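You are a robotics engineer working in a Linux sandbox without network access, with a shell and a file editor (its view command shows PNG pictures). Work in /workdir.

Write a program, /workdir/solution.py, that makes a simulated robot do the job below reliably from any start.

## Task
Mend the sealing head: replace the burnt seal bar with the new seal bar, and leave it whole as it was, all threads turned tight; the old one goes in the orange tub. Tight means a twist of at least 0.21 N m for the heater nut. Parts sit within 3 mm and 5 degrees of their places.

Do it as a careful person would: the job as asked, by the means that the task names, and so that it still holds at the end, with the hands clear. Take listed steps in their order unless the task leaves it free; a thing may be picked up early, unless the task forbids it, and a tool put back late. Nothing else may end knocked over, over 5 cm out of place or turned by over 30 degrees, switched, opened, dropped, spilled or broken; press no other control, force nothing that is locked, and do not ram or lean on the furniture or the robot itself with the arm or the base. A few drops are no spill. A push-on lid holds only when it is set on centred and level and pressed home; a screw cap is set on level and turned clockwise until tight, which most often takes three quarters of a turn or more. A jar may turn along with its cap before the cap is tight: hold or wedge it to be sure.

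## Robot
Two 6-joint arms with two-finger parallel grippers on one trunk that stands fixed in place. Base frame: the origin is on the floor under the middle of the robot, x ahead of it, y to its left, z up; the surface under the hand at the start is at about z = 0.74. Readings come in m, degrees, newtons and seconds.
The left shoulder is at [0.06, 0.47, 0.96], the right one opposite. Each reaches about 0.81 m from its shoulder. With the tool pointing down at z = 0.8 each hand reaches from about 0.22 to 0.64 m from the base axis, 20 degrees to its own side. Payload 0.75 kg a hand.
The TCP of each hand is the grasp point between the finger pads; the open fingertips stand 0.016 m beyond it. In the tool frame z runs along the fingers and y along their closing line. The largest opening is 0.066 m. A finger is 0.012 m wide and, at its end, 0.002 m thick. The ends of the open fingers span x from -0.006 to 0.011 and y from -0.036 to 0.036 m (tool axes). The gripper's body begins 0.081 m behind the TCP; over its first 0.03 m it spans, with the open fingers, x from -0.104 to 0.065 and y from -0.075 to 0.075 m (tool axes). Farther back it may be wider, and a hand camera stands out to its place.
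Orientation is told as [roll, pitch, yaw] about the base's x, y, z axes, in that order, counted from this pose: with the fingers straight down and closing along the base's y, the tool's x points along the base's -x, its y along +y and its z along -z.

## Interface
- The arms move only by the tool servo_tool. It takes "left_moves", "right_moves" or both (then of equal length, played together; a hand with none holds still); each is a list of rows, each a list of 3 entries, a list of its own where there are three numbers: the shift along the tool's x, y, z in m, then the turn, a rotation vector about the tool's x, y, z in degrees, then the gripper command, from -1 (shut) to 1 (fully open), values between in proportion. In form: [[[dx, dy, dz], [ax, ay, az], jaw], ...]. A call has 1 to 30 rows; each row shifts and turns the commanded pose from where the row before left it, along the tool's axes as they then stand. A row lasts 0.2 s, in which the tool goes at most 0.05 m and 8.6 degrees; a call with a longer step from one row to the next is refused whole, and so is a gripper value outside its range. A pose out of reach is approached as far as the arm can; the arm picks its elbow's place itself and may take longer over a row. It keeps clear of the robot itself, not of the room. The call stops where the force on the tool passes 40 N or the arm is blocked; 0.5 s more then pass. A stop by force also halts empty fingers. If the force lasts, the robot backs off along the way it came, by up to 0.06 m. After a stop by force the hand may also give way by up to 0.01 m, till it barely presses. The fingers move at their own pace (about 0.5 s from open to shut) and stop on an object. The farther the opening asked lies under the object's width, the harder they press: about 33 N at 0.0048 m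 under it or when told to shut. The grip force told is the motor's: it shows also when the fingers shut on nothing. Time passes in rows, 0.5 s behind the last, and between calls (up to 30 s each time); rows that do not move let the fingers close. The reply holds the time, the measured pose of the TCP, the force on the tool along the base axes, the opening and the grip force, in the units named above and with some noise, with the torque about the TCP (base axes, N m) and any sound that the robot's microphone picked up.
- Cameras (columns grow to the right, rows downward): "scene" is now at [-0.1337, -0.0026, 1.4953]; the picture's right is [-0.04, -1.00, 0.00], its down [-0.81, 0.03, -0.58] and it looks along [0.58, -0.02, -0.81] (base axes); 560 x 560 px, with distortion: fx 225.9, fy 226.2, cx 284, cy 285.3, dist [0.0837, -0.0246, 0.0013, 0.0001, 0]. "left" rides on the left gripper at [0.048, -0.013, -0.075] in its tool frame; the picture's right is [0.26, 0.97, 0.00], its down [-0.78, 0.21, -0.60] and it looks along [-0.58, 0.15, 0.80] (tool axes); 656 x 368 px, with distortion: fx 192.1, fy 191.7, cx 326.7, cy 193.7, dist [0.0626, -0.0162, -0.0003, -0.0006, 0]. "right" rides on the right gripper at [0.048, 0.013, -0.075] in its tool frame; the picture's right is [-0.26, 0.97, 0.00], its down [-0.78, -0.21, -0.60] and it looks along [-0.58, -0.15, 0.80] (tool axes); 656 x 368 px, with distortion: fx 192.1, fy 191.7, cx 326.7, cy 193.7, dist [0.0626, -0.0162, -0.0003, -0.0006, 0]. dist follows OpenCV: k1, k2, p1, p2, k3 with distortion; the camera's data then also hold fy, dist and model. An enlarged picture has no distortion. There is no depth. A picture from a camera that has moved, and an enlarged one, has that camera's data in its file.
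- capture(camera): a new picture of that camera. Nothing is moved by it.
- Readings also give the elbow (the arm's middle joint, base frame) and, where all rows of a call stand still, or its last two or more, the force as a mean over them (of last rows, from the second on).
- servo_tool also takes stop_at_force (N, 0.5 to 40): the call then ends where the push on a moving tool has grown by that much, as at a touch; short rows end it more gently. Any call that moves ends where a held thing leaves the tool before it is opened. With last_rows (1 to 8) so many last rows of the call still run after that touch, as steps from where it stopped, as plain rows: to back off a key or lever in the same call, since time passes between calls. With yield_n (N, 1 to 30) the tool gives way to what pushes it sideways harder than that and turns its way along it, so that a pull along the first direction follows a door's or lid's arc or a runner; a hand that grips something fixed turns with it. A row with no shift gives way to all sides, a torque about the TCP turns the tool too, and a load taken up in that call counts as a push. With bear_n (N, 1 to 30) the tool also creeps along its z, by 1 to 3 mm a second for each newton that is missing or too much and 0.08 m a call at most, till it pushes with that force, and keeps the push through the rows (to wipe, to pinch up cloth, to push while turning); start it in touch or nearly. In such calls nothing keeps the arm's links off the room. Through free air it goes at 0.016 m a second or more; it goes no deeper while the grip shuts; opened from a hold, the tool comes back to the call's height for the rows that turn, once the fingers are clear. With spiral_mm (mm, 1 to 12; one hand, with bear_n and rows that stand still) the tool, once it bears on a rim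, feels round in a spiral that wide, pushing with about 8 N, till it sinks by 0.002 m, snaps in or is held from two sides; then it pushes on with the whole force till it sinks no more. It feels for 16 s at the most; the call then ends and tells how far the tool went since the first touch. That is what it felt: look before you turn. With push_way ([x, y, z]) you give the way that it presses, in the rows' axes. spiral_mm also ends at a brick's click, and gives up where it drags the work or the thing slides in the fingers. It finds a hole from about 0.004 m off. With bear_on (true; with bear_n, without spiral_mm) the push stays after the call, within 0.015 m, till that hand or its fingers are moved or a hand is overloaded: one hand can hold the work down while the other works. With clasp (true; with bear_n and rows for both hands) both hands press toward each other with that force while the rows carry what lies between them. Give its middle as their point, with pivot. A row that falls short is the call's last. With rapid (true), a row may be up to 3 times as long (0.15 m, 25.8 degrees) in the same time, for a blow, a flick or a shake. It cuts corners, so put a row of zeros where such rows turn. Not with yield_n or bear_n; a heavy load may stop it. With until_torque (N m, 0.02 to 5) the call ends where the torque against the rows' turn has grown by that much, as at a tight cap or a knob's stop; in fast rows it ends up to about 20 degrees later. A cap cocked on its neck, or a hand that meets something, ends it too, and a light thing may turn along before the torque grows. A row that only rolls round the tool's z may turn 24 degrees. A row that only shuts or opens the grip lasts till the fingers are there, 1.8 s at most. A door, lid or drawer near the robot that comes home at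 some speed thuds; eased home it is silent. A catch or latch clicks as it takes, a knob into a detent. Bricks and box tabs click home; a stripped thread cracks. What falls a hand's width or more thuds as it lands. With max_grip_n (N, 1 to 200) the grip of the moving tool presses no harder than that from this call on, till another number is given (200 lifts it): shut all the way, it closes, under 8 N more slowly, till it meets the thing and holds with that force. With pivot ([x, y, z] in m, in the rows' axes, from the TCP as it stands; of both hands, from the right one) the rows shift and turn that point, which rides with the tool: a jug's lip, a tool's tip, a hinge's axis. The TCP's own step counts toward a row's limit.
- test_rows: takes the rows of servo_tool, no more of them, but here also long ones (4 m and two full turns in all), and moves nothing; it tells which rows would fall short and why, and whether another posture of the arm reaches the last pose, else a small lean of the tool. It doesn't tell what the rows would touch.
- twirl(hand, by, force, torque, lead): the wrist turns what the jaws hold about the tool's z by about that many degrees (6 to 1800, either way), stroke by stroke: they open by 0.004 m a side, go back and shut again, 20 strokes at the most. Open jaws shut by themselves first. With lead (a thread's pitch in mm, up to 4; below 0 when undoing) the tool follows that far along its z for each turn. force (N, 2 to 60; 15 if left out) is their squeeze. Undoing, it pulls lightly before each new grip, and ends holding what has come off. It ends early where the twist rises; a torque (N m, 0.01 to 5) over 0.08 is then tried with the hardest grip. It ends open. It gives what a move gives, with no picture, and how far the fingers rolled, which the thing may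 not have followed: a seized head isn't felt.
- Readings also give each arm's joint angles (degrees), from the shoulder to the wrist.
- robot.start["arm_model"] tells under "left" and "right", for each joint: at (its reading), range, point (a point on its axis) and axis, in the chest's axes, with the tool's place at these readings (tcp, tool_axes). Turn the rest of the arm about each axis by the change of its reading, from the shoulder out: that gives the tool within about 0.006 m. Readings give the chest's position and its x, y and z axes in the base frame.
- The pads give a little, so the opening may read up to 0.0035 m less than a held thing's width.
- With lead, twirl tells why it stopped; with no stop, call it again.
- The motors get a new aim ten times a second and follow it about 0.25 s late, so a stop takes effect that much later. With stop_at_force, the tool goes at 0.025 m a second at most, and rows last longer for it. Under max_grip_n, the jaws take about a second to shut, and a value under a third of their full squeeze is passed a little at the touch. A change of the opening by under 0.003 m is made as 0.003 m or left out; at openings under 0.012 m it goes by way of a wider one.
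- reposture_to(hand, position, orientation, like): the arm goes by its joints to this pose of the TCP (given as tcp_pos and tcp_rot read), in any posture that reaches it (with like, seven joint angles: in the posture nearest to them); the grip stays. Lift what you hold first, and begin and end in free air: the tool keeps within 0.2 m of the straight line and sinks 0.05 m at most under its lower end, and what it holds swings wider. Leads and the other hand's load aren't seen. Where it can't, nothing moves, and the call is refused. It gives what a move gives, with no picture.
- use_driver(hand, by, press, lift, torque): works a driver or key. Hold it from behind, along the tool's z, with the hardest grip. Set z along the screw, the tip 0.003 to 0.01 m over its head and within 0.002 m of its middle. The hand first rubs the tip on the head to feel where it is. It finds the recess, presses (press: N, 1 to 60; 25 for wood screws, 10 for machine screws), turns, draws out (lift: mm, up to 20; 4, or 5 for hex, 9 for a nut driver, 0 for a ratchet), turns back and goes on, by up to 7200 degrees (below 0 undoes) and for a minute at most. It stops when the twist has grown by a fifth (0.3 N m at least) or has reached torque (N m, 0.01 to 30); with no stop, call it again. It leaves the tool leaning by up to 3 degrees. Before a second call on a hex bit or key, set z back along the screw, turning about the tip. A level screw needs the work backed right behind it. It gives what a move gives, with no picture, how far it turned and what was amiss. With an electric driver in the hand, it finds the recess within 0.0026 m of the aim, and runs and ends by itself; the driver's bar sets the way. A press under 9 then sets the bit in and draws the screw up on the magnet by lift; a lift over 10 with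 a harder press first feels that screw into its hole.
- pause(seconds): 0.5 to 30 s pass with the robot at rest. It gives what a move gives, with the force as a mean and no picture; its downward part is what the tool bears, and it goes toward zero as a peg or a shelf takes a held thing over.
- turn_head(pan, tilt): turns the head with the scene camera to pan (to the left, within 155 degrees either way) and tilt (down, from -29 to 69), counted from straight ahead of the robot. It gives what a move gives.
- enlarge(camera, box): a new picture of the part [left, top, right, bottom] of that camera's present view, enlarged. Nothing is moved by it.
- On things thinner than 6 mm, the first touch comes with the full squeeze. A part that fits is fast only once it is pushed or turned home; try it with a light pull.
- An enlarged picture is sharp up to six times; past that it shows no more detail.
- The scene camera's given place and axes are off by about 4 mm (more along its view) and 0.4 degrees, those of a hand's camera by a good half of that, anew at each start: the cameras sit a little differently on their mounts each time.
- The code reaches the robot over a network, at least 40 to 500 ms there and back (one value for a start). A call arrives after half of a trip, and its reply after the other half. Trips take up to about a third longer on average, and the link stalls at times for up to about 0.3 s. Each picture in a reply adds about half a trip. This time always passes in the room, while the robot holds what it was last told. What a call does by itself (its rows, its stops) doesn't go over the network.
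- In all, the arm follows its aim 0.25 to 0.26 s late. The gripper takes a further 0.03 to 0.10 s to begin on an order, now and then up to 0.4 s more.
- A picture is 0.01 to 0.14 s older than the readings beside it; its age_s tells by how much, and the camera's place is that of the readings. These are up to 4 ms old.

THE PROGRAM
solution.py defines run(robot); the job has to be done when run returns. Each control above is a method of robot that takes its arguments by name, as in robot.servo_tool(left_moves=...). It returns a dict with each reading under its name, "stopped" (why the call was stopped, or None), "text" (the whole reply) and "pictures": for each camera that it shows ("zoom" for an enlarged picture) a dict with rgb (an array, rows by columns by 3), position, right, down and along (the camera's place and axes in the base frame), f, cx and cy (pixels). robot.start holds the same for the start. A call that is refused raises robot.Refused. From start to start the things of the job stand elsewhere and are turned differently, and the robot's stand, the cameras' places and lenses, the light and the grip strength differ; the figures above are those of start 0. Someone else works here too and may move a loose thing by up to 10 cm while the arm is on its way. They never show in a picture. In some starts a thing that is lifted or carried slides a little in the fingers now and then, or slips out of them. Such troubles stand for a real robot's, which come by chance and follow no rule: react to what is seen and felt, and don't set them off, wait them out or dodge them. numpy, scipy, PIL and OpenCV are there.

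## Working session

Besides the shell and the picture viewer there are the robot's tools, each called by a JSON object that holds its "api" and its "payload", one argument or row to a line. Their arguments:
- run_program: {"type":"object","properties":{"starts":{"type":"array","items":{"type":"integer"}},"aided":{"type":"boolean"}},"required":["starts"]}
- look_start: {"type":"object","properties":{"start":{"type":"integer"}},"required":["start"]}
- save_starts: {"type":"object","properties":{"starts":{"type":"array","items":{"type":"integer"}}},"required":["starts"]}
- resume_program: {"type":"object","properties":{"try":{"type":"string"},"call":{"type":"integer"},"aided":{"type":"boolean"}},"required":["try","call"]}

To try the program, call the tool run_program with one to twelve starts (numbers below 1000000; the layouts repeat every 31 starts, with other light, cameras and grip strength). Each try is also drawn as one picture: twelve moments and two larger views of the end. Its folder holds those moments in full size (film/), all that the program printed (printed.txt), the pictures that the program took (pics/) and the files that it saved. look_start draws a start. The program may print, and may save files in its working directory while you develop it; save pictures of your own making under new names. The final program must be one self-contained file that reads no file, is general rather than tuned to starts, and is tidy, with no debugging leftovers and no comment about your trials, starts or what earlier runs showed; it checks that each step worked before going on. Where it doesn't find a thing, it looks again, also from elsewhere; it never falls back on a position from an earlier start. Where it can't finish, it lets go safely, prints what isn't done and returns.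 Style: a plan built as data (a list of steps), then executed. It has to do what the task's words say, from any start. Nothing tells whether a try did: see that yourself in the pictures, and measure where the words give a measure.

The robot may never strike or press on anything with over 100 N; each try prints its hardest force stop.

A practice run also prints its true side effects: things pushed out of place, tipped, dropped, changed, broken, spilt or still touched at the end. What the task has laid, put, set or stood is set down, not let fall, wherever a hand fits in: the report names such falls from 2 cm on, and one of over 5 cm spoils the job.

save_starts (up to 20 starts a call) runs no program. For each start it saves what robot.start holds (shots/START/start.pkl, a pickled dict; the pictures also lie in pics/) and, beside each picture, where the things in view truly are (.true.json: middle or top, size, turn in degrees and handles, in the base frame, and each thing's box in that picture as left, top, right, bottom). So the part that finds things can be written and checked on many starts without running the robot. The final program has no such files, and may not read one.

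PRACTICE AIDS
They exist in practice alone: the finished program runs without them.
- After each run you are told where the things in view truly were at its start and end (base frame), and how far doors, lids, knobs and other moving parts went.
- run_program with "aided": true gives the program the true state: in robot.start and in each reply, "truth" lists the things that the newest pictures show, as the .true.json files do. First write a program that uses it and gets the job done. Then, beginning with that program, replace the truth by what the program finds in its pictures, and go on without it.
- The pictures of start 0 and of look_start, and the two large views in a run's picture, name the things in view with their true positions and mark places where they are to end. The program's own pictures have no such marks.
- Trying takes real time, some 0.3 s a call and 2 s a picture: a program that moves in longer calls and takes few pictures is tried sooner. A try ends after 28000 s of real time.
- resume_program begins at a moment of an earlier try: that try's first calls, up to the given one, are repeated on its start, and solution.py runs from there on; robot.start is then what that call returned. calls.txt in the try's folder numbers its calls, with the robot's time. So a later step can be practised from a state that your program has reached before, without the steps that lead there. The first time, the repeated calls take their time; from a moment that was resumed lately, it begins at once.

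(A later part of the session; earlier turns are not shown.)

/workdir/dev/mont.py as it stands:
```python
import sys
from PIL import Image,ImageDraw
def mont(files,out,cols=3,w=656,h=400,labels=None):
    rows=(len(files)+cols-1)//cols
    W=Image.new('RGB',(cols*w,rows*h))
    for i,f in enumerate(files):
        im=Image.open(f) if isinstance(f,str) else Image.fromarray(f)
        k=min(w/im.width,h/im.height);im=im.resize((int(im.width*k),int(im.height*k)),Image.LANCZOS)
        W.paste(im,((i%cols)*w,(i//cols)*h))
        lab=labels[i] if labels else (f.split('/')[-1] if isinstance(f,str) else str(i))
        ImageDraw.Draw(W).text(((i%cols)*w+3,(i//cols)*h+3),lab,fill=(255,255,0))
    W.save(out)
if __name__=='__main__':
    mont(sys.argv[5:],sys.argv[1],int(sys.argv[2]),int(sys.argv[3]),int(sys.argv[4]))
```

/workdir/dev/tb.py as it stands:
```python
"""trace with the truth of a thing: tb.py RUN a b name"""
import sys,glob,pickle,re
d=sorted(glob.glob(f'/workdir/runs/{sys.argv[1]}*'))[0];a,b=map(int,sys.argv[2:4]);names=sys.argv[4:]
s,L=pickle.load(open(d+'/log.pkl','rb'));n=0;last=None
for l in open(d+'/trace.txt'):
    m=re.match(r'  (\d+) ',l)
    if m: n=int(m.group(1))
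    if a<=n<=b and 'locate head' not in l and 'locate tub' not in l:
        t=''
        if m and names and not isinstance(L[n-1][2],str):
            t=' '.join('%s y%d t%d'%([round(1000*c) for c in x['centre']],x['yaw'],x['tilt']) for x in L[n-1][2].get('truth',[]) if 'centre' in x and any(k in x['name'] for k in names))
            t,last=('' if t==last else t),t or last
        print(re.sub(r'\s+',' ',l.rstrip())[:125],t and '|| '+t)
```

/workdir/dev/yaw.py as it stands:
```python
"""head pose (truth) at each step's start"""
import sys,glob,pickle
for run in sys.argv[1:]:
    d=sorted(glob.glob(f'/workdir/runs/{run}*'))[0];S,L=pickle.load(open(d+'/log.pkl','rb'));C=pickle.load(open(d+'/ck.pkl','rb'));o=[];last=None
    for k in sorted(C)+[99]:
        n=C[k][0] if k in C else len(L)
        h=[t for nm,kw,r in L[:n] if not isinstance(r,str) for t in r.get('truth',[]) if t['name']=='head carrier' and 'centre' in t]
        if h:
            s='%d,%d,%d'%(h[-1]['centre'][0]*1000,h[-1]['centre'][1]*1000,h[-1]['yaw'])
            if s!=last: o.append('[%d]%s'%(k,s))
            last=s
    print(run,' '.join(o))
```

View /tmp/m.png

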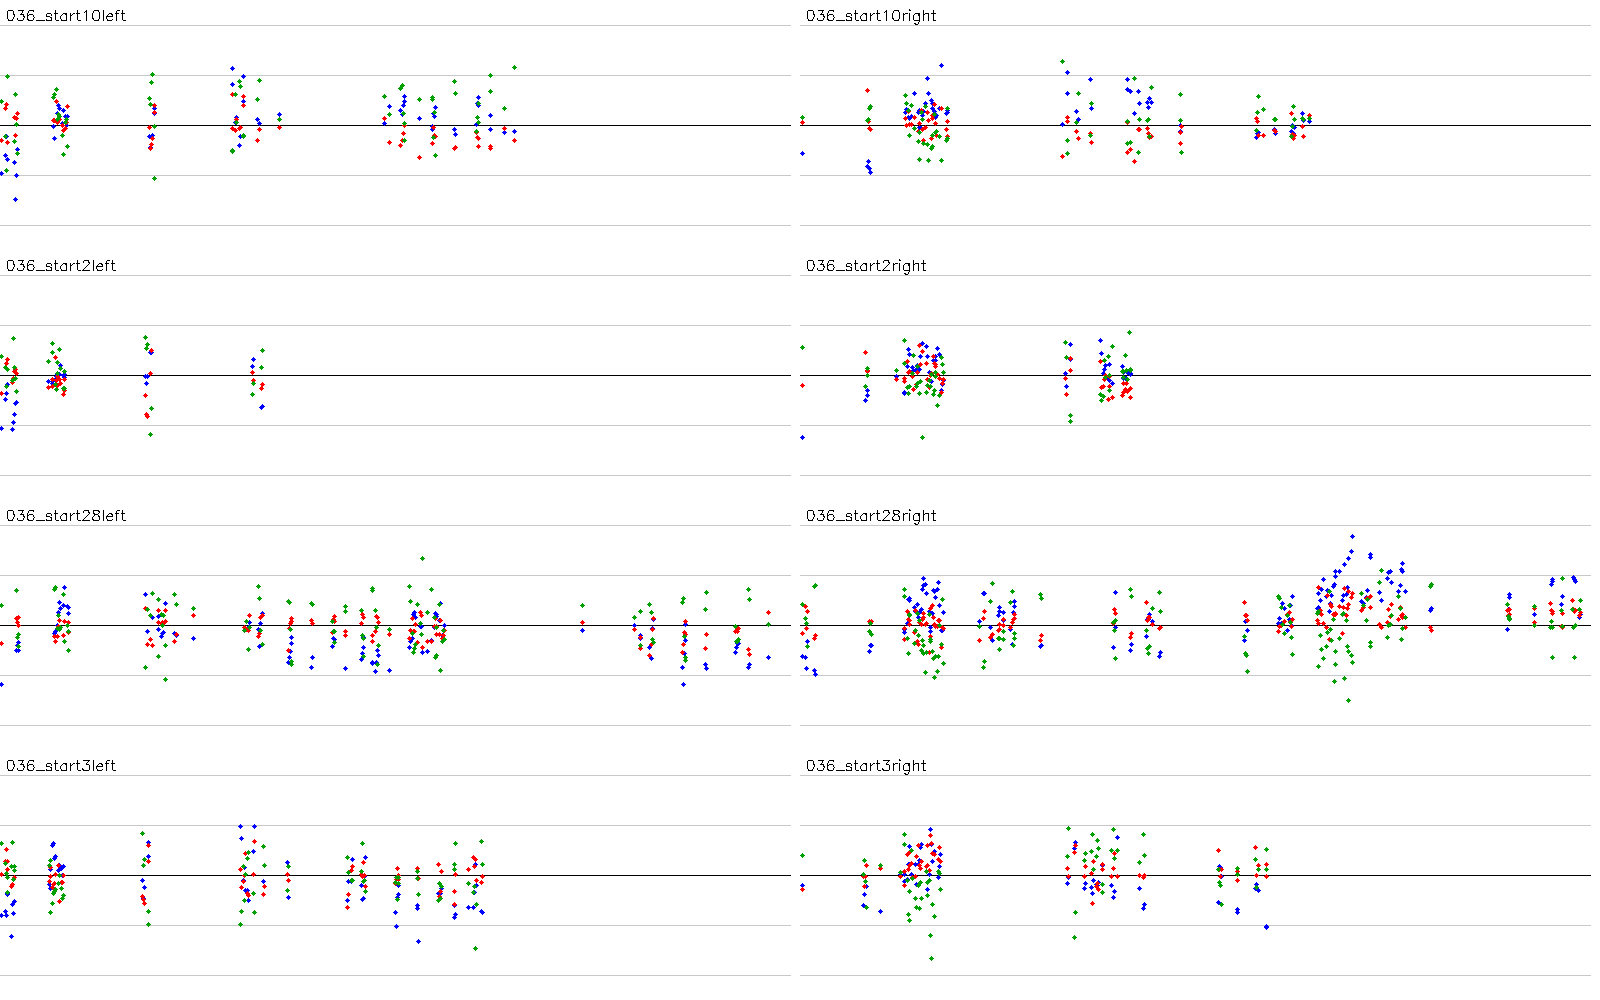

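```bash
cd /workdir; grep -n "step 10" runs/036_start2/trace.txt; python3 dev/tb.py 036_start2 505 661 "heater block" | grep -v "held" | cut -c1-170 | head -100
```

```text
470: [step 10 call 524 t 661.2]
 505 l mv [306. -14. 854.] e [-0.4 0.5 0.1 -0.1 0.1 -0.1] F [-1. 2. -6.] w 0.0235 || [395, -333, 753] y-28 t0
 506 l mv [290. 12. 854.] e [-0.7 -1.1 -0.6 -0.2 -0. 0.2] F [ 6. -12. -3.] w 0.0235 
 507 see head 0.69 [-0.4 0.1 -0.3] [ 0.3 -0. -0.3] 
 508 l mv [306. -15. 795.] e [ 0.4 0.4 -1.6 -0.2 0.2 0.3] F [-6. 11. -0.] w 0.0235 
 509 load 0.80 [-0.2 -0.1 -0.1] [-0. -0. 0.] 
 510 see head 0.78 [ 0.5 -0.8 0.1] [-0.4 -0.3 0.2] 
 514 l st [305. -14. 794.] e [ 0.1 -0.4 1.1 -0.3 -0.1 -0.2] F [ 3. -7. -6.] w 0.0235 
 515 l mv! [307. -12. 784.] e [ 1.3 1.1 2.7 0.1 -0.3 -0.3] F [-0. 0. 8.] w 0.0235 
 516 wiggle [305.6 -12.5 780.3] F [ 4. -9. 17.] 
 518 load 0.76 [ 0.4 -0.1 -1.6] [ 0. 0.7 -0.1] 
 519 see head 0.73 [0.2 0.7 0.3] [0.1 0.2 0.1] 
 522 l mv [307. -14. 814.] e [ 0.7 -0.7 3.6 -0.1 -0.2 0.1] F [-1. 2. -4.] w 0.0335 
 523 see head 0.74 [-0.2 -1. -0.8] [-0.3 -0.5 -0.3] 
 524 seat new bar rise 0.0 0.79 [-0.6 0.5 0.4] [-0.5 -0.4 0.1] 
set the heater block back 
 [step 10 call 524 t 661.2] 
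 525 l mv [306. -12. 872.] e [ 0.4 -0.2 1.9 -0.3 -0.1 -0.1] F [-1. 3. -5.] w 0.0335 
 526 l mv [277. 438. 950.] e [-2.8 -2.3 -0.3 -0.3 -0.4 -0.3] F [ 6. -1. 1.] w 0.0335 
 529 locate heater block [0.88, 0.62] [ 387. -325. 741.] 
 530 r mv [ 386. -326. 844.] e [-0.9 -0.6 -2.4 -0. 0.1 -0.2] F [-5. -3. 1.] w 0.0495 
 531 see heater block 0.69 [-3.1 -2.7 -0.8] [-0.3 0.4 0.2] 
 532 r mv [ 383. -326. 790.] e [ 0. 0.5 -0.4 -0.1 0.3 0.1] F [2. 1. 2.] w 0.0495 
 533 see heater block 0.65 [2. 0.3 0.5] [ 0.3 -0.3 -0.2] 
 534 r mv [ 384. -327. 782.] e [-0.3 -0.4 -0.7 -0. -0. 0.1] F [2. 2. 3.] w 0.0495 
 534 r st [ 384. -327. 782.] e [-0.3 -0.4 -0.7 -0. -0. 0.1] F [2. 2. 3.] w 0.0495 
 535 r mv [ 385. -328. 760.] e [ 0.4 -1.2 -0.8 -0.3 -0. 0.1] F [2. 1. 3.] w 0.0495 
 536 r st [ 384. -327. 760.] e [-0.3 0.1 -1.2 0.2 0.2 -0.4] F [0. 0. 2.] w 0.0495 
 538 r mv [ 384. -327. 803.] e [-0. 0.2 -1.4 0.1 0.3 0.1] F [-1. 0. -8.] w 0.0295 || [396, -332, 797] y-28 t0
 539 load 0.68 [-2. 1.2 -1.5] [0. 1.1 0.1] 
 540 r mv [ 384. -327. 854.] e [-0.1 -0.1 0.4 0.1 0.2 -0.2] F [-2. -1. -7.] w 0.0295 || [395, -333, 848] y-29 t0
 541 r mv [262. -44. 852.] e [-0.2 -2.2 -1.2 -0.1 0.4 -0.2] F [-4. -8. -3.] w 0.0295 || [276, -44, 846] y-23 t2
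 542 see head 0.63 [-1. 3.7 -0.9] [-0.6 -0.3 -2.7] || [275, -43, 847] y-23 t2
 543 r mv [304. -8. 841.] e [ 0.4 -1.4 -0.8 -0.1 -0. 0. ] F [ -6. -12. -2.] w 0.0295 || [317, -12, 834] y-26 t2
 544 load 0.63 [0.2 0.1 0.6] [ 0. -0.2 0. ] || [318, -12, 834] y-26 t2
 545 see head 0.67 [-2.4 1.1 -0. ] [ 0. -0.2 -0.8] || [318, -11, 834] y-26 t2
 546 r st [301. -4. 839.] e [-0.1 0.1 -0.6 -0.4 0.1 -0.1] F [ -6. -11. -3.] w 0.0295 || [315, -8, 832] y-27 t2
 547 r mv! [301. -3. 835.] e [-0.2 1.4 7.4 -0.1 -0. 0.1] F [ 0. -0. 15.] w 0.0295 || [315, -7, 828] y-27 t1
 549 load 0.73 [-0.1 -0.3 0.2] [0. 0.8 0. ] || [315, -7, 828] y-26 t1
 550 see head 0.57 [ 0.7 -0.3 1.3] [0. 0. 1.3] 
 551 r mv [301. -4. 841.] e [-0.3 -0.8 -0.2 -0.1 0.1 -0. ] F [-1. -2. -6.] w 0.0295 || [315, -8, 835] y-27 t1
 552 r mv [302. -6. 842.] e [ 0.5 -0.6 -0.6 -0.2 0.1 -0.1] F [ 6. 11. -4.] w 0.0295 || [316, -10, 837] y-26 t2
 553 load 0.63 [-0.3 -0.4 -0.3] [ 0. 0. -0.1] || [316, -10, 837] y-25 t2
 554 see head 0.59 [-0.8 0. -0.4] [ 0. -0.1 -1.3] 
 556 r st [300. -4. 839.] e [-0.5 -0.1 -0.4 0.5 -0.2 -0.2] F [ 5. 12. -3.] w 0.0295 || [315, -8, 833] y-27 t2
 557 r mv! [301. -2. 834.] e [ 0.2 2.3 6.5 0.9 -0.3 0.3] F [ -6. -10. 4.] w 0.0295 || [315, -5, 828] y-26 t2
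 559 load 0.66 [-0.2 0.5 0.2] [0. 0.4 0. ] || [316, -6, 828] y-26 t2
 560 see head 0.67 [ 0.9 -0.2 0.6] [ 0. -0.1 0.8] 
 561 r mv [301. -2. 841.] e [-0.1 0.1 0.2 0.1 -0. 0.1] F [-1. -2. -7.] w 0.0295 || [315, -6, 836] y-26 t2
 562 r mv [301. -5. 843.] e [ 0.5 0.2 -0.2 0.2 -0.1 -0.2] F [-1. -2. -7.] w 0.0295 || [316, -9, 837] y-26 t2
 563 load 0.66 [ 0.2 -0.5 -0.3] [0. 0.3 0. ] 
 564 see head 0.60 [ 0.1 -0.1 0.5] [-0. -0.1 0.9] 
 565 r st [302. -5. 839.] e [-0.2 -0.2 -0.3 0.5 -0.2 0.1] F [ 5. 11. -4.] w 0.0295 || [317, -9, 834] y-25 t2
 566 r mv! [304. -3. 832.] e [ 1.8 2.2 4.6 0.5 -0.4 0. ] F [-3. -6. 2.] w 0.0295 || [318, -7, 827] y-25 t2
 568 load 0.66 [0.1 0. 0.4] [ 0. -0.4 0. ] 
 569 see head 0.59 [0.6 0.2 0.5] [ 0. -0. 0.3] 
 570 r mv [304. -3. 841.] e [-0.2 0.2 0.5 -0.2 0.1 -0.1] F [-0. -1. -6.] w 0.0295 || [319, -7, 837] y-25 t2
 571 r mv [303. -5. 844.] e [ 0.9 -0.1 0.7 -0.1 -0. 0.1] F [ 5. 11. -4.] w 0.0295 || [318, -9, 839] y-25 t2
 572 load 0.63 [-0.1 -0. -0.1] [ 0. 0.1 -0. ] || [317, -9, 839] y-25 t2
 573 see head 0.58 [-0.7 -0.3 -0. ] [-0. 0. -0.1] 
 574 r st [300. -4. 841.] e [-0.2 0. 1.1 0.3 0. 0.2] F [ 5. 10. -4.] w 0.0295 || [315, -8, 837] y-25 t2
 575 r mv! [300. -3. 832.] e [-0.5 1.4 4.6 0.3 -0. 0.1] F [ 0. 1. 13.] w 0.0295 || [314, -7, 828] y-25 t2
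 577 load 0.68 [ 0.1 0. -0.2] [0. 0.4 0.1] 
 578 see head 0.74 [ 0. -0.3 0.2] [ 0. -0. -0.4] 
 579 r mv [300. -3. 841.] e [ 0.2 0.4 0.2 0.1 -0. -0. ] F [ 0. -1. -6.] w 0.0295 || [314, -7, 837] y-25 t2
 580 r mv [300. -4. 844.] e [-0.7 1. 1. 0. 0.2 0.1] F [-1. -2. -6.] w 0.0295 || [315, -8, 840] y-25 t2
 581 load 0.58 [-0.3 0.2 -0.4] [0. 0. 0.] 
 582 see head 0.68 [-0.2 0. 0.9] [0.1 0.1 1.3] 
 586 r st [302. -5. 840.] e [ 0.2 -0.1 0.8 0.3 -0.3 -0.2] F [-1. -3. -6.] w 0.0295 || [316, -8, 837] y-24 t2
 587 r mv! [301. -6. 831.] e [-0.7 -0.5 4.1 0.4 -0. 0.3] F [-0. -3. 9.] w 0.0295 || [315, -9, 828] y-23 t2
 589 load 0.66 [-0.2 -0.1 0.3] [-0. 0.2 0. ] 
 590 see head 0.71 [ 0.4 -0.1 -0.5] [-0. 0.1 -1. ] || [316, -9, 828] y-23 t2
 591 r mv [301. -6. 840.] e [ 0.1 -0.1 -0.9 0.1 -0.1 -0. ] F [ 0. -1. -6.] w 0.0295 || [315, -9, 836] y-23 t2
 592 r mv [302. -6. 842.] e [ 0.7 -0.1 -0.3 0. -0.1 -0. ] F [ -5. -11. -2.] w 0.0295 || [317, -9, 839] y-25 t2
 593 load 0.60 [0.3 0. 0.2] [0. 0.1 0. ] 
 594 see head 0.67 [-0.6 0.1 0. ] [-0. 0. 0.1] 
 595 r st [301. -6. 839.] e [-0.2 0.2 -1.2 0. 0.2 0.1] F [1. 2. 0.] w 0.0295 || [315, -10, 835] y-25 t2
 596 r mv! [300. -6. 832.] e [-0.5 0.5 3.8 0.2 0.3 0.2] F [ 0. 1. 13.] w 0.0295 || [315, -9, 828] y-24 t1
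 598 load 0.63 [-0.3 0.2 -0.1] [ 0. 0.1 -0. ] 
 599 see head 0.59 [ 0.6 0.2 -0.4] [-0. 0. -0.3] 
 600 r mv [300. -5. 839.] e [-0.6 0.1 -1.3 0.2 0.2 -0.1] F [-0. -1. -7.] w 0.0295 || [314, -9, 835] y-24 t1
 trouble: the heater block does not go in 
 601 r mv [300. -7. 854.] e [-0.4 -1.1 -0.2 -0. -0.1 0. ] F [-1. -3. -7.] w 0.0295 || [314, -10, 850] y-25 t1
 602 r mv [ 316. -192. 853.] e [ 0.9 0.5 -0.5 -0.1 -0. -0.1] F [ 6. 7. -4.] w 0.0295 || [326, -195, 849] y92 t1
 603 load 0.66 [ 0.8 0.8 -0.2] [ 0. 0.3 -0. ] || [327, -195, 849] y92 t1
 604 r mv! [ 322. -185. 773.] e [ 6. 7.1 18.3 1.6 -1.6 0. ] F [-8. -7. 34.] w 0.0297 || [332, -186, 769] y92 t7
 607 r mv [ 324. -185. 812.] e [ 2.7 2.2 3.4 0.3 -0.2 -0.1] F [-2. -1. -5.] w 0.0395 || [331, -186, 760] y91 t46
 608 see heater block 0.27 [-1.6 -2.3 -4. ] [ 1.1 2. -0.3] 
 trouble: the heater block is not where it was 
 609 r mv [ 322. -190. 871.] e [ 0.4 1. 1.4 0.5 -0.3 0. ] F [-2. 0. -5.] w 0.0395 
 610 r mv [ 278. -441. 948.] e [-1.8 -0.9 -2.3 -0.4 -0.1 0.1] F [ 6. 1. -0.] w 0.0395 
 613 locate heater block [0.71, 0.71] [ 321. -182. 754.] 
 614 r mv [ 321. -183. 860.] e [ 0.6 -0.3 -0.1 0. 0.2 -0.2] F [-5. -6. -0.] w 0.0495 
 615 see heater block 0.39 [ 2. -0.2 -4.3] [-0.7 -0.8 -0.4] 
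 616 r mv [ 320. -180. 801.] e [ 1.4 1. 0.4 -0. -0.1 0. ] F [2. 1. 2.] w 0.0495 
 617 see heater block 0.24 [-1.2 -1.1 -1.3] [-2. 1.2 -1.1] 
 trouble: the heater block is not where it was 
 618 r mv [ 319. -178. 870.] e [-0.6 1.3 0.1 -0.1 0.1 0.2] F [-3. -1. -4.] w 0.0495 
 619 r mv [ 278. -440. 949.] e [-1.8 0.1 -0.6 -0. -0.1 0.2] F [7. 1. 0.] w 0.0495 
 622 locate heater block [0.8, 0.74] [ 318. -181. 750.] 
 623 r mv [ 318. -181. 856.] e [-0.5 -0.3 0.2 -0.1 0.2 -0.1] F [-4. -5. -0.] w 0.0495 
```

```bash
cd /workdir; d=runs/036_start2; python3 dev/tb.py 036_start2 215 262 "heater nut" | grep '||' | tail -4 | cut -c1-200; python3 dev/mont.py /tmp/m.png 3 560 380 $d/v542.jpg $d/v544.jpg $d/v545.jpg $d/v550.jpg $d/v564.jpg $d/v578.jpg $d/v608.jpg $d/v617.jpg $d/v531.jpg
```

```text
 227 r mv [ 338. -201. 853.] e [ 0.4 1.4 -0.7 0.2 -0.2 -0.5] F [ 6. 6. -3.] w 0.0281 || [374, 206, 749] y-25 t0 [348, -205, 843] y57 t1
 228 load 0.82 [1.1 0.5 0.2] [-0. -0.2 -0. ] || [374, 206, 749] y-25 t0 [348, -206, 843] y57 t1
 229 r mv! [ 343. -202. 759.] e [ 4. 0.8 4.1 0.5 -0.4 0.2] F [-7. -5. 11.] w 0.0281 || [374, 206, 749] y-25 t0 [352, -205, 749] y57 t0
 232 r mv [ 346. -200. 795.] e [ 1.4 1.6 0.4 0.2 -0.1 0. ] F [-1. -1. -5.] w 0.038 || [374, 206, 749] y-25 t0 [354, -204, 749] y57 t0
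```

View /tmp/m.png

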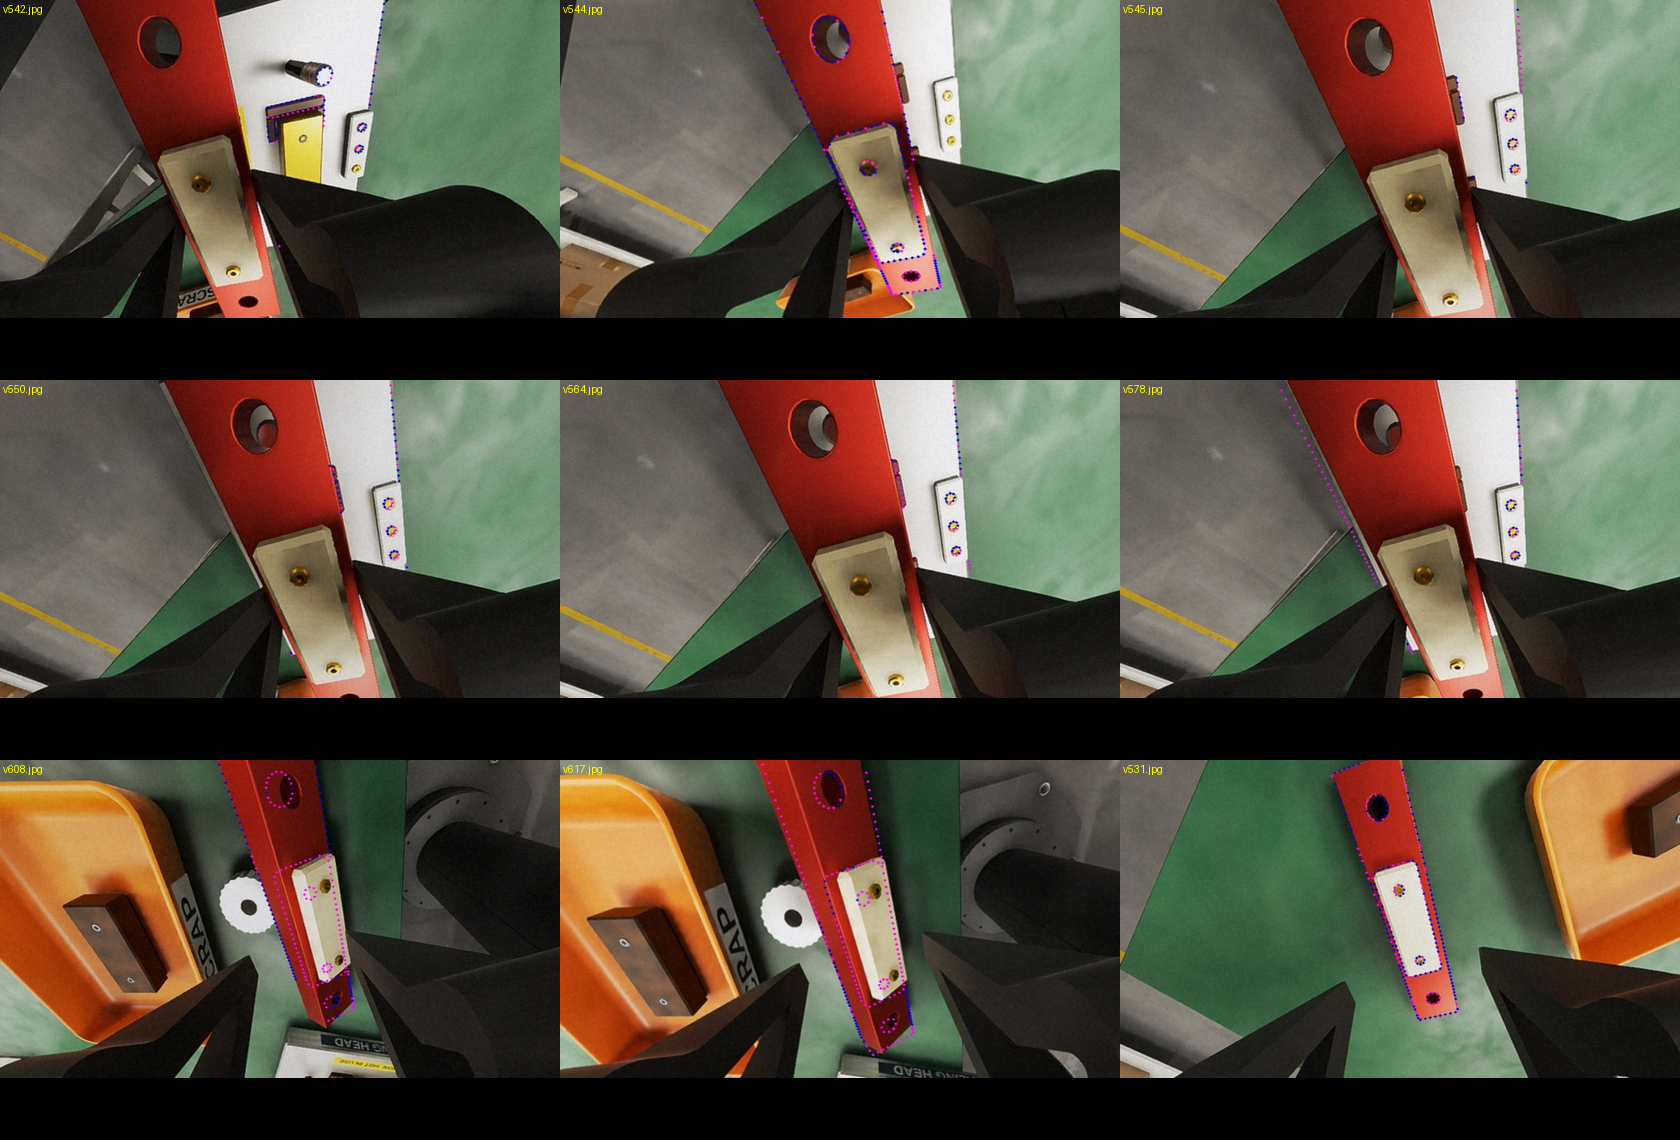

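```bash
cd /workdir; for s in 2 10 3 28; do echo == $s; awk '/step 2 /{f=1} /step 3 /{f=0} f' runs/036_start$s/trace.txt | grep -E "mv!|see head" | sed 's/  */ /g' | cut -c1-120; awk '/step 21 /{f=1} f' runs/036_start$s/trace.txt | grep -E "mv!" | sed 's/  */ /g' | cut -c1-120; done; python3 dev/yaw.py 036_start2 036_start10 036_start3 036_start28
```

```text
== 2
 11 see head 0.71 [ 4. 12.6 -0.9] [ 1.8 -1. 2. ]
 13 see head 0.70 [ 0.7 -0.1 -0.1] [-0.1 -0.3 0. ]
 17 l mv! [348. 2. 804.] e [13.3 6.8 0.4 0.7 -0.6 1.6] F [ 0. 20. -11.] w 0.0296
 18 l mv! [346. 0. 804.] e [11.2 4.7 0.6 0.5 -0.7 1.4] F [22. -5. -8.] w 0.0295
 19 l mv! [317. -17. 805.] e [-18.4 -12.3 1. -0.4 0.7 -2. ] F [ 4. -1. -24.] w 0.0296
 20 l mv! [304. -23. 804.] e [-31.1 -18.7 0.4 -0.9 1.4 -2.7] F [ -0. -14. -14.] w 0.0295
 21 l mv! [304. -23. 804.] e [-30.9 -18.4 0.5 -0.9 1.4 -2.6] F [ -4. -15. -14.] w 0.0295
 22 l mv! [316. -16. 804.] e [-19.6 -11.9 0.8 -0.6 1.3 -1.3] F [-10. -5. -19.] w 0.0295
 26 see head 0.69 [ 2. 0.6 -0.5] [ 0.5 -0.6 -0.2]
== 10
 11 see head 0.74 [ 0.6 -17.9 2.8] [-0.9 -1.6 -1.1]
 13 see head 0.70 [-0.4 0.1 -0.2] [0. 0.1 0.1]
 24 l mv! [367. 13. 803.] e [11.6 7.1 -0.5 0.3 -0.7 0.6] F [ 18. -3. -10.] w 0.0294
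 25 l mv! [353. 5. 803.] e [-1.9 -0.2 -0.2 0.2 -0. -0.5] F [ 12. -2. -16.] w 0.0297
 29 see head 0.61 [ 0.6 -0.5 -0.5] [ 0.1 0.2 -0.2]
 1040 l mv! [489. 66. 807.] e [-2.3 -3.2 1.1 -0.5 0.1 -0.8] F [-24. 7. -5.] w 0.0294
== 3
 11 see head 0.73 [ 8.1 -9.3 0.8] [-1.8 -0.6 3.5]
 13 see head 0.75 [-0.2 -0.1 -0.2] [-0.1 -0.1 0.1]
 17 l mv! [342. 15. 804.] e [11.2 4.9 1.1 -0. -0.8 0.7] F [-1. 22. -8.] w 0.0296
 18 l mv! [340. 13. 805.] e [ 8.9 2.9 1.2 -0.1 -0.8 0.5] F [ 11. 8. -11.] w 0.0296
 19 l mv! [334. 9. 805.] e [ 3.2 -0.8 1.5 -0.2 -0.6 0.2] F [ 10. 9. -14.] w 0.0294
 23 see head 0.59 [-1. 0.4 1.2] [0.1 0. 0.2]
 959 l mv! [372. 86. 804.] e [-4.1 -6.5 -0.2 -0.7 0.3 -1.3] F [ 0. -20. -9.] w 0.0294
 960 l mv! [373. 89. 804.] e [-2.8 -2.7 -0.3 -0.3 0.5 -0.7] F [ -2. -16. -13.] w 0.0296
== 28
 11 see head 0.76 [ 6.2 11.6 0.2] [ 1.7 -1.9 3.3]
 13 see head 0.71 [ 0.1 -0.2 0.2] [-0.1 -0.1 0. ]
 20 r mv! [359. -7. 807.] e [ 9.8 -6.1 1.9 -0.3 -0.9 -0.8] F [ 5. -16. -0.] w 0.0296
 21 r mv! [359. -7. 807.] e [ 9.7 -5.9 2. -0.4 -0.8 -0.8] F [ 6. -20. -0.] w 0.0296
 22 r mv! [359. -7. 807.] e [ 9.6 -5.7 2. -0.4 -0.8 -0.6] F [ 12. -17. 0.] w 0.0296
 23 r mv! [357. -5. 807.] e [ 7.4 -3.6 2.1 0.1 -0.4 -0.7] F [ 12. -19. -0.] w 0.0296
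 24 r mv! [339. 8. 807.] e [-10.8 8.7 2.4 0.6 -0.1 1.3] F [ 10. -14. 1.] w 0.0295
 25 r mv! [338. 8. 807.] e [-11.5 9. 2.6 0.5 0. 1.3] F [14. 3. 0.] w 0.0295
 29 see head 0.66 [-0.5 1.9 0.9] [-0.2 -0.1 -0.2]
 1554 r mv! [ 516. -114. 804.] e [-4.5 5.3 -0.8 0.5 0.1 0.4] F [-22. -5. -9.] w 0.0295
 1555 r mv! [ 516. -114. 803.] e [-4.2 5.1 -0.9 0.5 0.1 0.4] F [-17. 1. -12.] w 0.0295
 1556 r mv! [ 523. -121. 804.] e [ 2.4 -1.9 -0.3 0.2 -0. -0.5] F [-20. -4. -12.] w 0.0296
036_start2 [1]503,131,-20 [3]325,-11,-22 [4]322,-5,-25 [6]320,-8,-27 [9]319,-9,-26 [10]318,-9,-26
036_start10 [1]483,60,-90 [3]343,-1,-91 [14]341,-2,-92 [16]342,-1,-93 [99]488,61,-89
036_start3 [1]378,89,-38 [3]335,8,-39 [4]333,12,-40 [6]333,9,-42 [8]333,8,-42 [9]332,8,-42 [13]332,8,-43 [14]331,4,-45 [16]330,7,-47 [17]329,8,-47 [18]329,7,-47 [99]373,87,-40
036_start28 [1]517,-125,-128 [3]339,4,-128 [5]339,4,-129 [6]340,3,-128 [14]340,1,-127 [18]340,1,-126 [20]341,1,-126 [21]340,-6,-122 [99]521,-130,-130
```

```bash
cd /workdir; python3 dev/tb.py 036_start10 575 660 "heater nut" | grep -v " st " | sed 's/\[3[0-9]*, [12][0-9][0-9], 749\] y[-0-9]* t0//' | cut -c1-150 | head -70
```

```text
 579 r mv [ 406. -190. 802.] e [ 1. -0.1 -1.5 0.2 -0. 0.1] F [-1. -1. -5.] w 0.028 ||  [407, -191, 793] y-110 t1
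 580 load 0.87 [-0. 1. -0.4] [-0. -0.9 0. ] 
 held [-0.9 1. 18.6] tilt 0.9 
 581 r mv [ 406. -191. 852.] e [-0.1 -0.7 -1.6 -0.1 -0.1 -0.4] F [-1. -1. -6.] w 0.028 ||  [407, -192, 843] y-111 t0
 582 r mv [369. -72. 854.] e [ 1. -0.3 2.2 0.1 -0.1 0. ] F [-6. -9. -2.] w 0.028 ||  [372, -73, 845] y-1 t0
 583 see head 0.71 [ 0.5 -10.8 0.2] [-0. 0. -1.5] 
 584 r mv [338. -52. 842.] e [-1.3 -0.8 -0.1 0.1 0.1 0. ] F [1. 3. 2.] w 0.028 ||  [341, -53, 834] y-3 t0
 585 load 0.72 [-0.5 -1.1 0.4] [ 0. -0. 0.] ||  [341, -53, 833] y-3 t0
 held [-1.4 -0.1 19. ] tilt 1.0 
 586 see head 0.54 [ 0.2 -0.7 0.5] [ 0.4 -0.3 -2. ] 
 588 r mv! [335. -50. 833.] e [ 0.1 1.1 4.9 0.2 -0.3 0. ] F [ 1. 2. 12.] w 0.028 ||  [339, -53, 825] y-5 t2
 590 load 0.76 [-0.7 0.3 0.3] [-0. 1.2 0. ] ||  [338, -53, 825] y-5 t3
 held [-1.7 0.2 19.3] tilt 0.2 
 591 see head 0.61 [ 0.1 0.3 -0.5] [ 0.1 0.1 -0.1] 
 592 r mv [334. -51. 844.] e [ 0.5 0.3 3.1 0.2 -0.1 0.1] F [ 1. 3. -4.] w 0.028 ||  [339, -52, 836] y-5 t3
 593 r mv [336. -53. 845.] e [ 1.1 -0.8 1.6 -0. -0.1 -0.3] F [-4. -6. 1.] w 0.028 ||  [341, -54, 836] y-5 t2
 594 load 0.72 [ 0.1 -0.7 -0.2] [-0. 0.6 0. ] 
 held [-1.5 -0.4 19.1] tilt 0.8 
 595 see head 0.64 [-0.5 -0.6 0. ] [-0.2 0. -0.1] 
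 599 r mv! [337. -50. 834.] e [ 2. 2.3 5.7 0.6 -0.4 -0.1] F [-7. -9. 4.] w 0.028 ||  [341, -51, 825] y-5 t1
 601 load 0.77 [-0.1 0.3 -0.3] [-0. 0.3 0. ] 
 held [-1.5 -0.2 18.8] tilt 1.1 
 602 see head 0.65 [0.1 0.2 0.3] [ 0. 0.1 -0. ] 
 603 r mv [336. -49. 842.] e [-0.1 0.2 1.3 -0.1 0.1 0. ] F [ 2. 3. -4.] w 0.028 ||  [341, -51, 834] y-5 t1
 604 r mv [336. -53. 842.] e [ 0.7 -0.5 -0.5 -0. 0.1 -0.1] F [ 6. 10. -4.] w 0.028 ||  [340, -54, 834] y-5 t1
 605 load 0.68 [ 0.4 0. -0.1] [-0. 0.2 0. ] 
 held [-1. -0.1 18.7] tilt 1.3 
 606 see head 0.50 [-0.2 0.1 -0.3] [ 0. -0.1 0.1] 
 613 r mv! [336. -51. 834.] e [0.4 0.8 5.9 0.4 0. 0.2] F [-1. -0. 13.] w 0.0283 ||  [340, -53, 825] y-5 t1
 615 load 0.70 [-0.3 -0.1 0.1] [-0. 0.8 0. ] ||  [341, -53, 825] y-5 t2
 held [-1.1 -0.3 18.9] tilt 2.0 
 616 see head 0.56 [-0.2 0.2 0.3] [-0. 0.1 -0.7] 
 617 r mv [336. -51. 841.] e [-0. 0.3 0.3 0. 0. 0. ] F [ 2. 4. -4.] w 0.0283 ||  [341, -52, 833] y-5 t1
 618 r mv [335. -52. 842.] e [ 0.6 0.4 -1.1 -0.1 -0.3 0.1] F [ 6. 9. -4.] w 0.0283 ||  [339, -53, 833] y-6 t1
 619 load 0.65 [-0.3 0.5 -0.1] [-0. 0.1 0. ] 
 held [-1.4 0.3 18.8] tilt 2.1 
 620 see head 0.50 [ 0.4 -0.3 0.1] [-0.2 0. 0.2] 
 624 r mv! [336. -48. 834.] e [ 1.1 3.3 5.8 0.9 -0.3 0.1] F [ -7. -10. 8.] w 0.0283 ||  [340, -50, 825] y-6 t1
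 626 load 0.74 [ 0. -0.5 -0. ] [-0. 0.3 0. ] ||  [340, -49, 825] y-6 t1
 held [-1.3 -0.3 18.8] tilt 2.4 
 627 see head 0.52 [ 0. -0.1 0.4] [-0.1 -0. 0.2] 
 628 r mv [336. -47. 840.] e [-0.1 0.5 -0.8 0.2 -0. 0. ] F [-0. -0. -5.] w 0.0283 ||  [340, -48, 832] y-6 t1
 629 r mv [335. -54. 841.] e [-0.5 -2. -1.9 -0.1 0.1 0. ] F [ 2. 3. -5.] w 0.0283 ||  [339, -56, 833] y-6 t0
 630 load 0.57 [0.1 0.9 0.2] [-0. -0.1 0. ] ||  [338, -56, 833] y-6 t0
 held [-1.3 0.7 18.9] tilt 2.3 
 631 see head 0.49 [-0.6 0.2 -0.7] [-0.2 -0. -0.3] 
 634 r mv! [338. -48. 833.] e [ 1.5 2.2 5.5 0. -0.2 -0.4] F [ 2. 3. 18.] w 0.0283 ||  [341, -50, 825] y-7 t1
 636 load 0.71 [-0.1 -0.8 -0.2] [-0. 0.1 0. ] 
 held [-1.3 -0.1 18.8] tilt 2.3 
 637 see head 0.52 [ 0.4 -0.2 0.6] [ 0. -0. 0.2] ||  [342, -50, 825] y-7 t1
 638 r mv [339. -48. 839.] e [ 0.7 0. -1.4 -0.2 -0.1 0.1] F [-2. -2. -5.] w 0.0283 ||  [342, -50, 832] y-7 t1
 639 r mv [336. -51. 844.] e [ 0.7 0.7 1.3 0.1 -0.3 -0.1] F [ 7. 10. -3.] w 0.0283 ||  [340, -53, 836] y-6 t1
 640 load 0.68 [0.2 0.3 0.3] [-0. 0.2 0. ] 
 held [-1.1 0.2 19. ] tilt 2.6 
 641 see head 0.47 [-0.2 -0.1 -0.3] [-0.2 -0.1 0.4] 
 648 r mv! [335. -50. 831.] e [-0.7 2.2 3.2 0.3 -0.1 0.1] F [ 2. 3. 14.] w 0.0283 ||  [338, -52, 824] y-7 t10
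 649 r mv! [335. -50. 831.] e [-1.4 1.5 7.9 0.4 -0.2 0.1] F [-6. -4. 14.] w 0.0283 ||  [338, -51, 824] y-7 t12
 651 load 0.65 [-2.1 -0.8 -1.3] [-0. 2.4 0. ] ||  [338, -51, 824] y-7 t13
 held [ 0.7 -0.6 17.9] tilt 15.0 
 652 see head 0.53 [-0.1 0.1 -0.7] [-0. 0. -0.] ||  [338, -51, 824] y-7 t14
 653 r mv [335. -50. 839.] e [-0.1 -0.3 -1.3 -0.2 0.1 0. ] F [ 0. 0. -6.] w 0.0283 ||  [338, -51, 831] y-7 t13
 trouble: the right nut does not go in 
 654 r mv [334. -50. 851.] e [-0.8 -0.7 -1.4 -0.1 0.1 0. ] F [-1. -0. -6.] w 0.0283 ||  [337, -52, 844] y-7 t13
 655 r mv [ 360. -203. 850.] e [ 1.7 1.3 -1. 0.3 -0.1 0.3] F [ 6. 7. -2.] w 0.0283 ||  [364, -203, 842] y-113 t1
 656 load 0.76 [ 1.1 1.6 -0.7] [-0. 0.4 0. ] ||  [364, -204, 842] y-113 t1
 held [ 1.9 1. 17.1] tilt 15.4 
 657 r mv! [ 364. -202. 758.] e [ 3.2 2.8 4.6 0.3 -0.5 0.1] F [-11. -8. 17.] w 0.0283 ||  [367, -202, 750] y-113 t1
 660 r mv [ 358. -205. 791.] e [ 0.6 1.6 -0.2 -0. 0. -0.2] F [ 6. 5. -5.] w 0.0381 ||  [368, -200, 749] y-113 t0
```

```bash
cd /workdir; ls; wc -l src/*.py; ls dev; ls runs | tail -20
```

```text
dev
pics
runs
shots
solution.py
src
start0
   91 src/a_geom.py
  261 src/b_arm.py
  190 src/c_sight.py
  137 src/d_shapes.py
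   88 src/e_survey.py
  170 src/f_job.py
  327 src/g_moves.py
  250 src/h_plan.py
 1514 total
G.pkl
Ms.pkl
Ms2.pkl
Ms3.pkl
__pycache__
a.png
b.png
ba.py
builds
cal.py
ctl.py
drift.py
drift2.py
dry.py
ed.py
exp.py
fm.py
hook.py
jl.py
job.py
jr.py
kin.py
lagreg.py
lay.py
lg.py
lg2.py
lr2.py
mk.py
mkx.py
model.py
mont.py
pl.py
rise.py
rp.py
sc1.py
sc2.py
sc3.py
sc4.py
sc5.py
sc6.py
seat.py
slips.py
st.py
st1.pkl
sv.py
sv2.py
sv3.py
t1.py
t10.py
t11.py
t12.py
t13.py
t14.py
t15.py
t16.py
t17.py
t18.py
t2.py
t3.py
t4.py
t5.py
t6.py
t7.py
t8.py
t9.py
tb.py
test_bar.py
tt.py
vis.py
vw.py
x_ledge.py
x_rep.py
x_wig.py
yaw.py
z12.png
z14.png
z7.png
029_start29
029_start30
029_start6
030_start1
030_start10
030_start16
030_start2
030_start27
030_start28
030_start29
030_start3
031_start16
032_start16
033_start16
034_start16
035_start16
036_start10
036_start2
036_start28
036_start3
```

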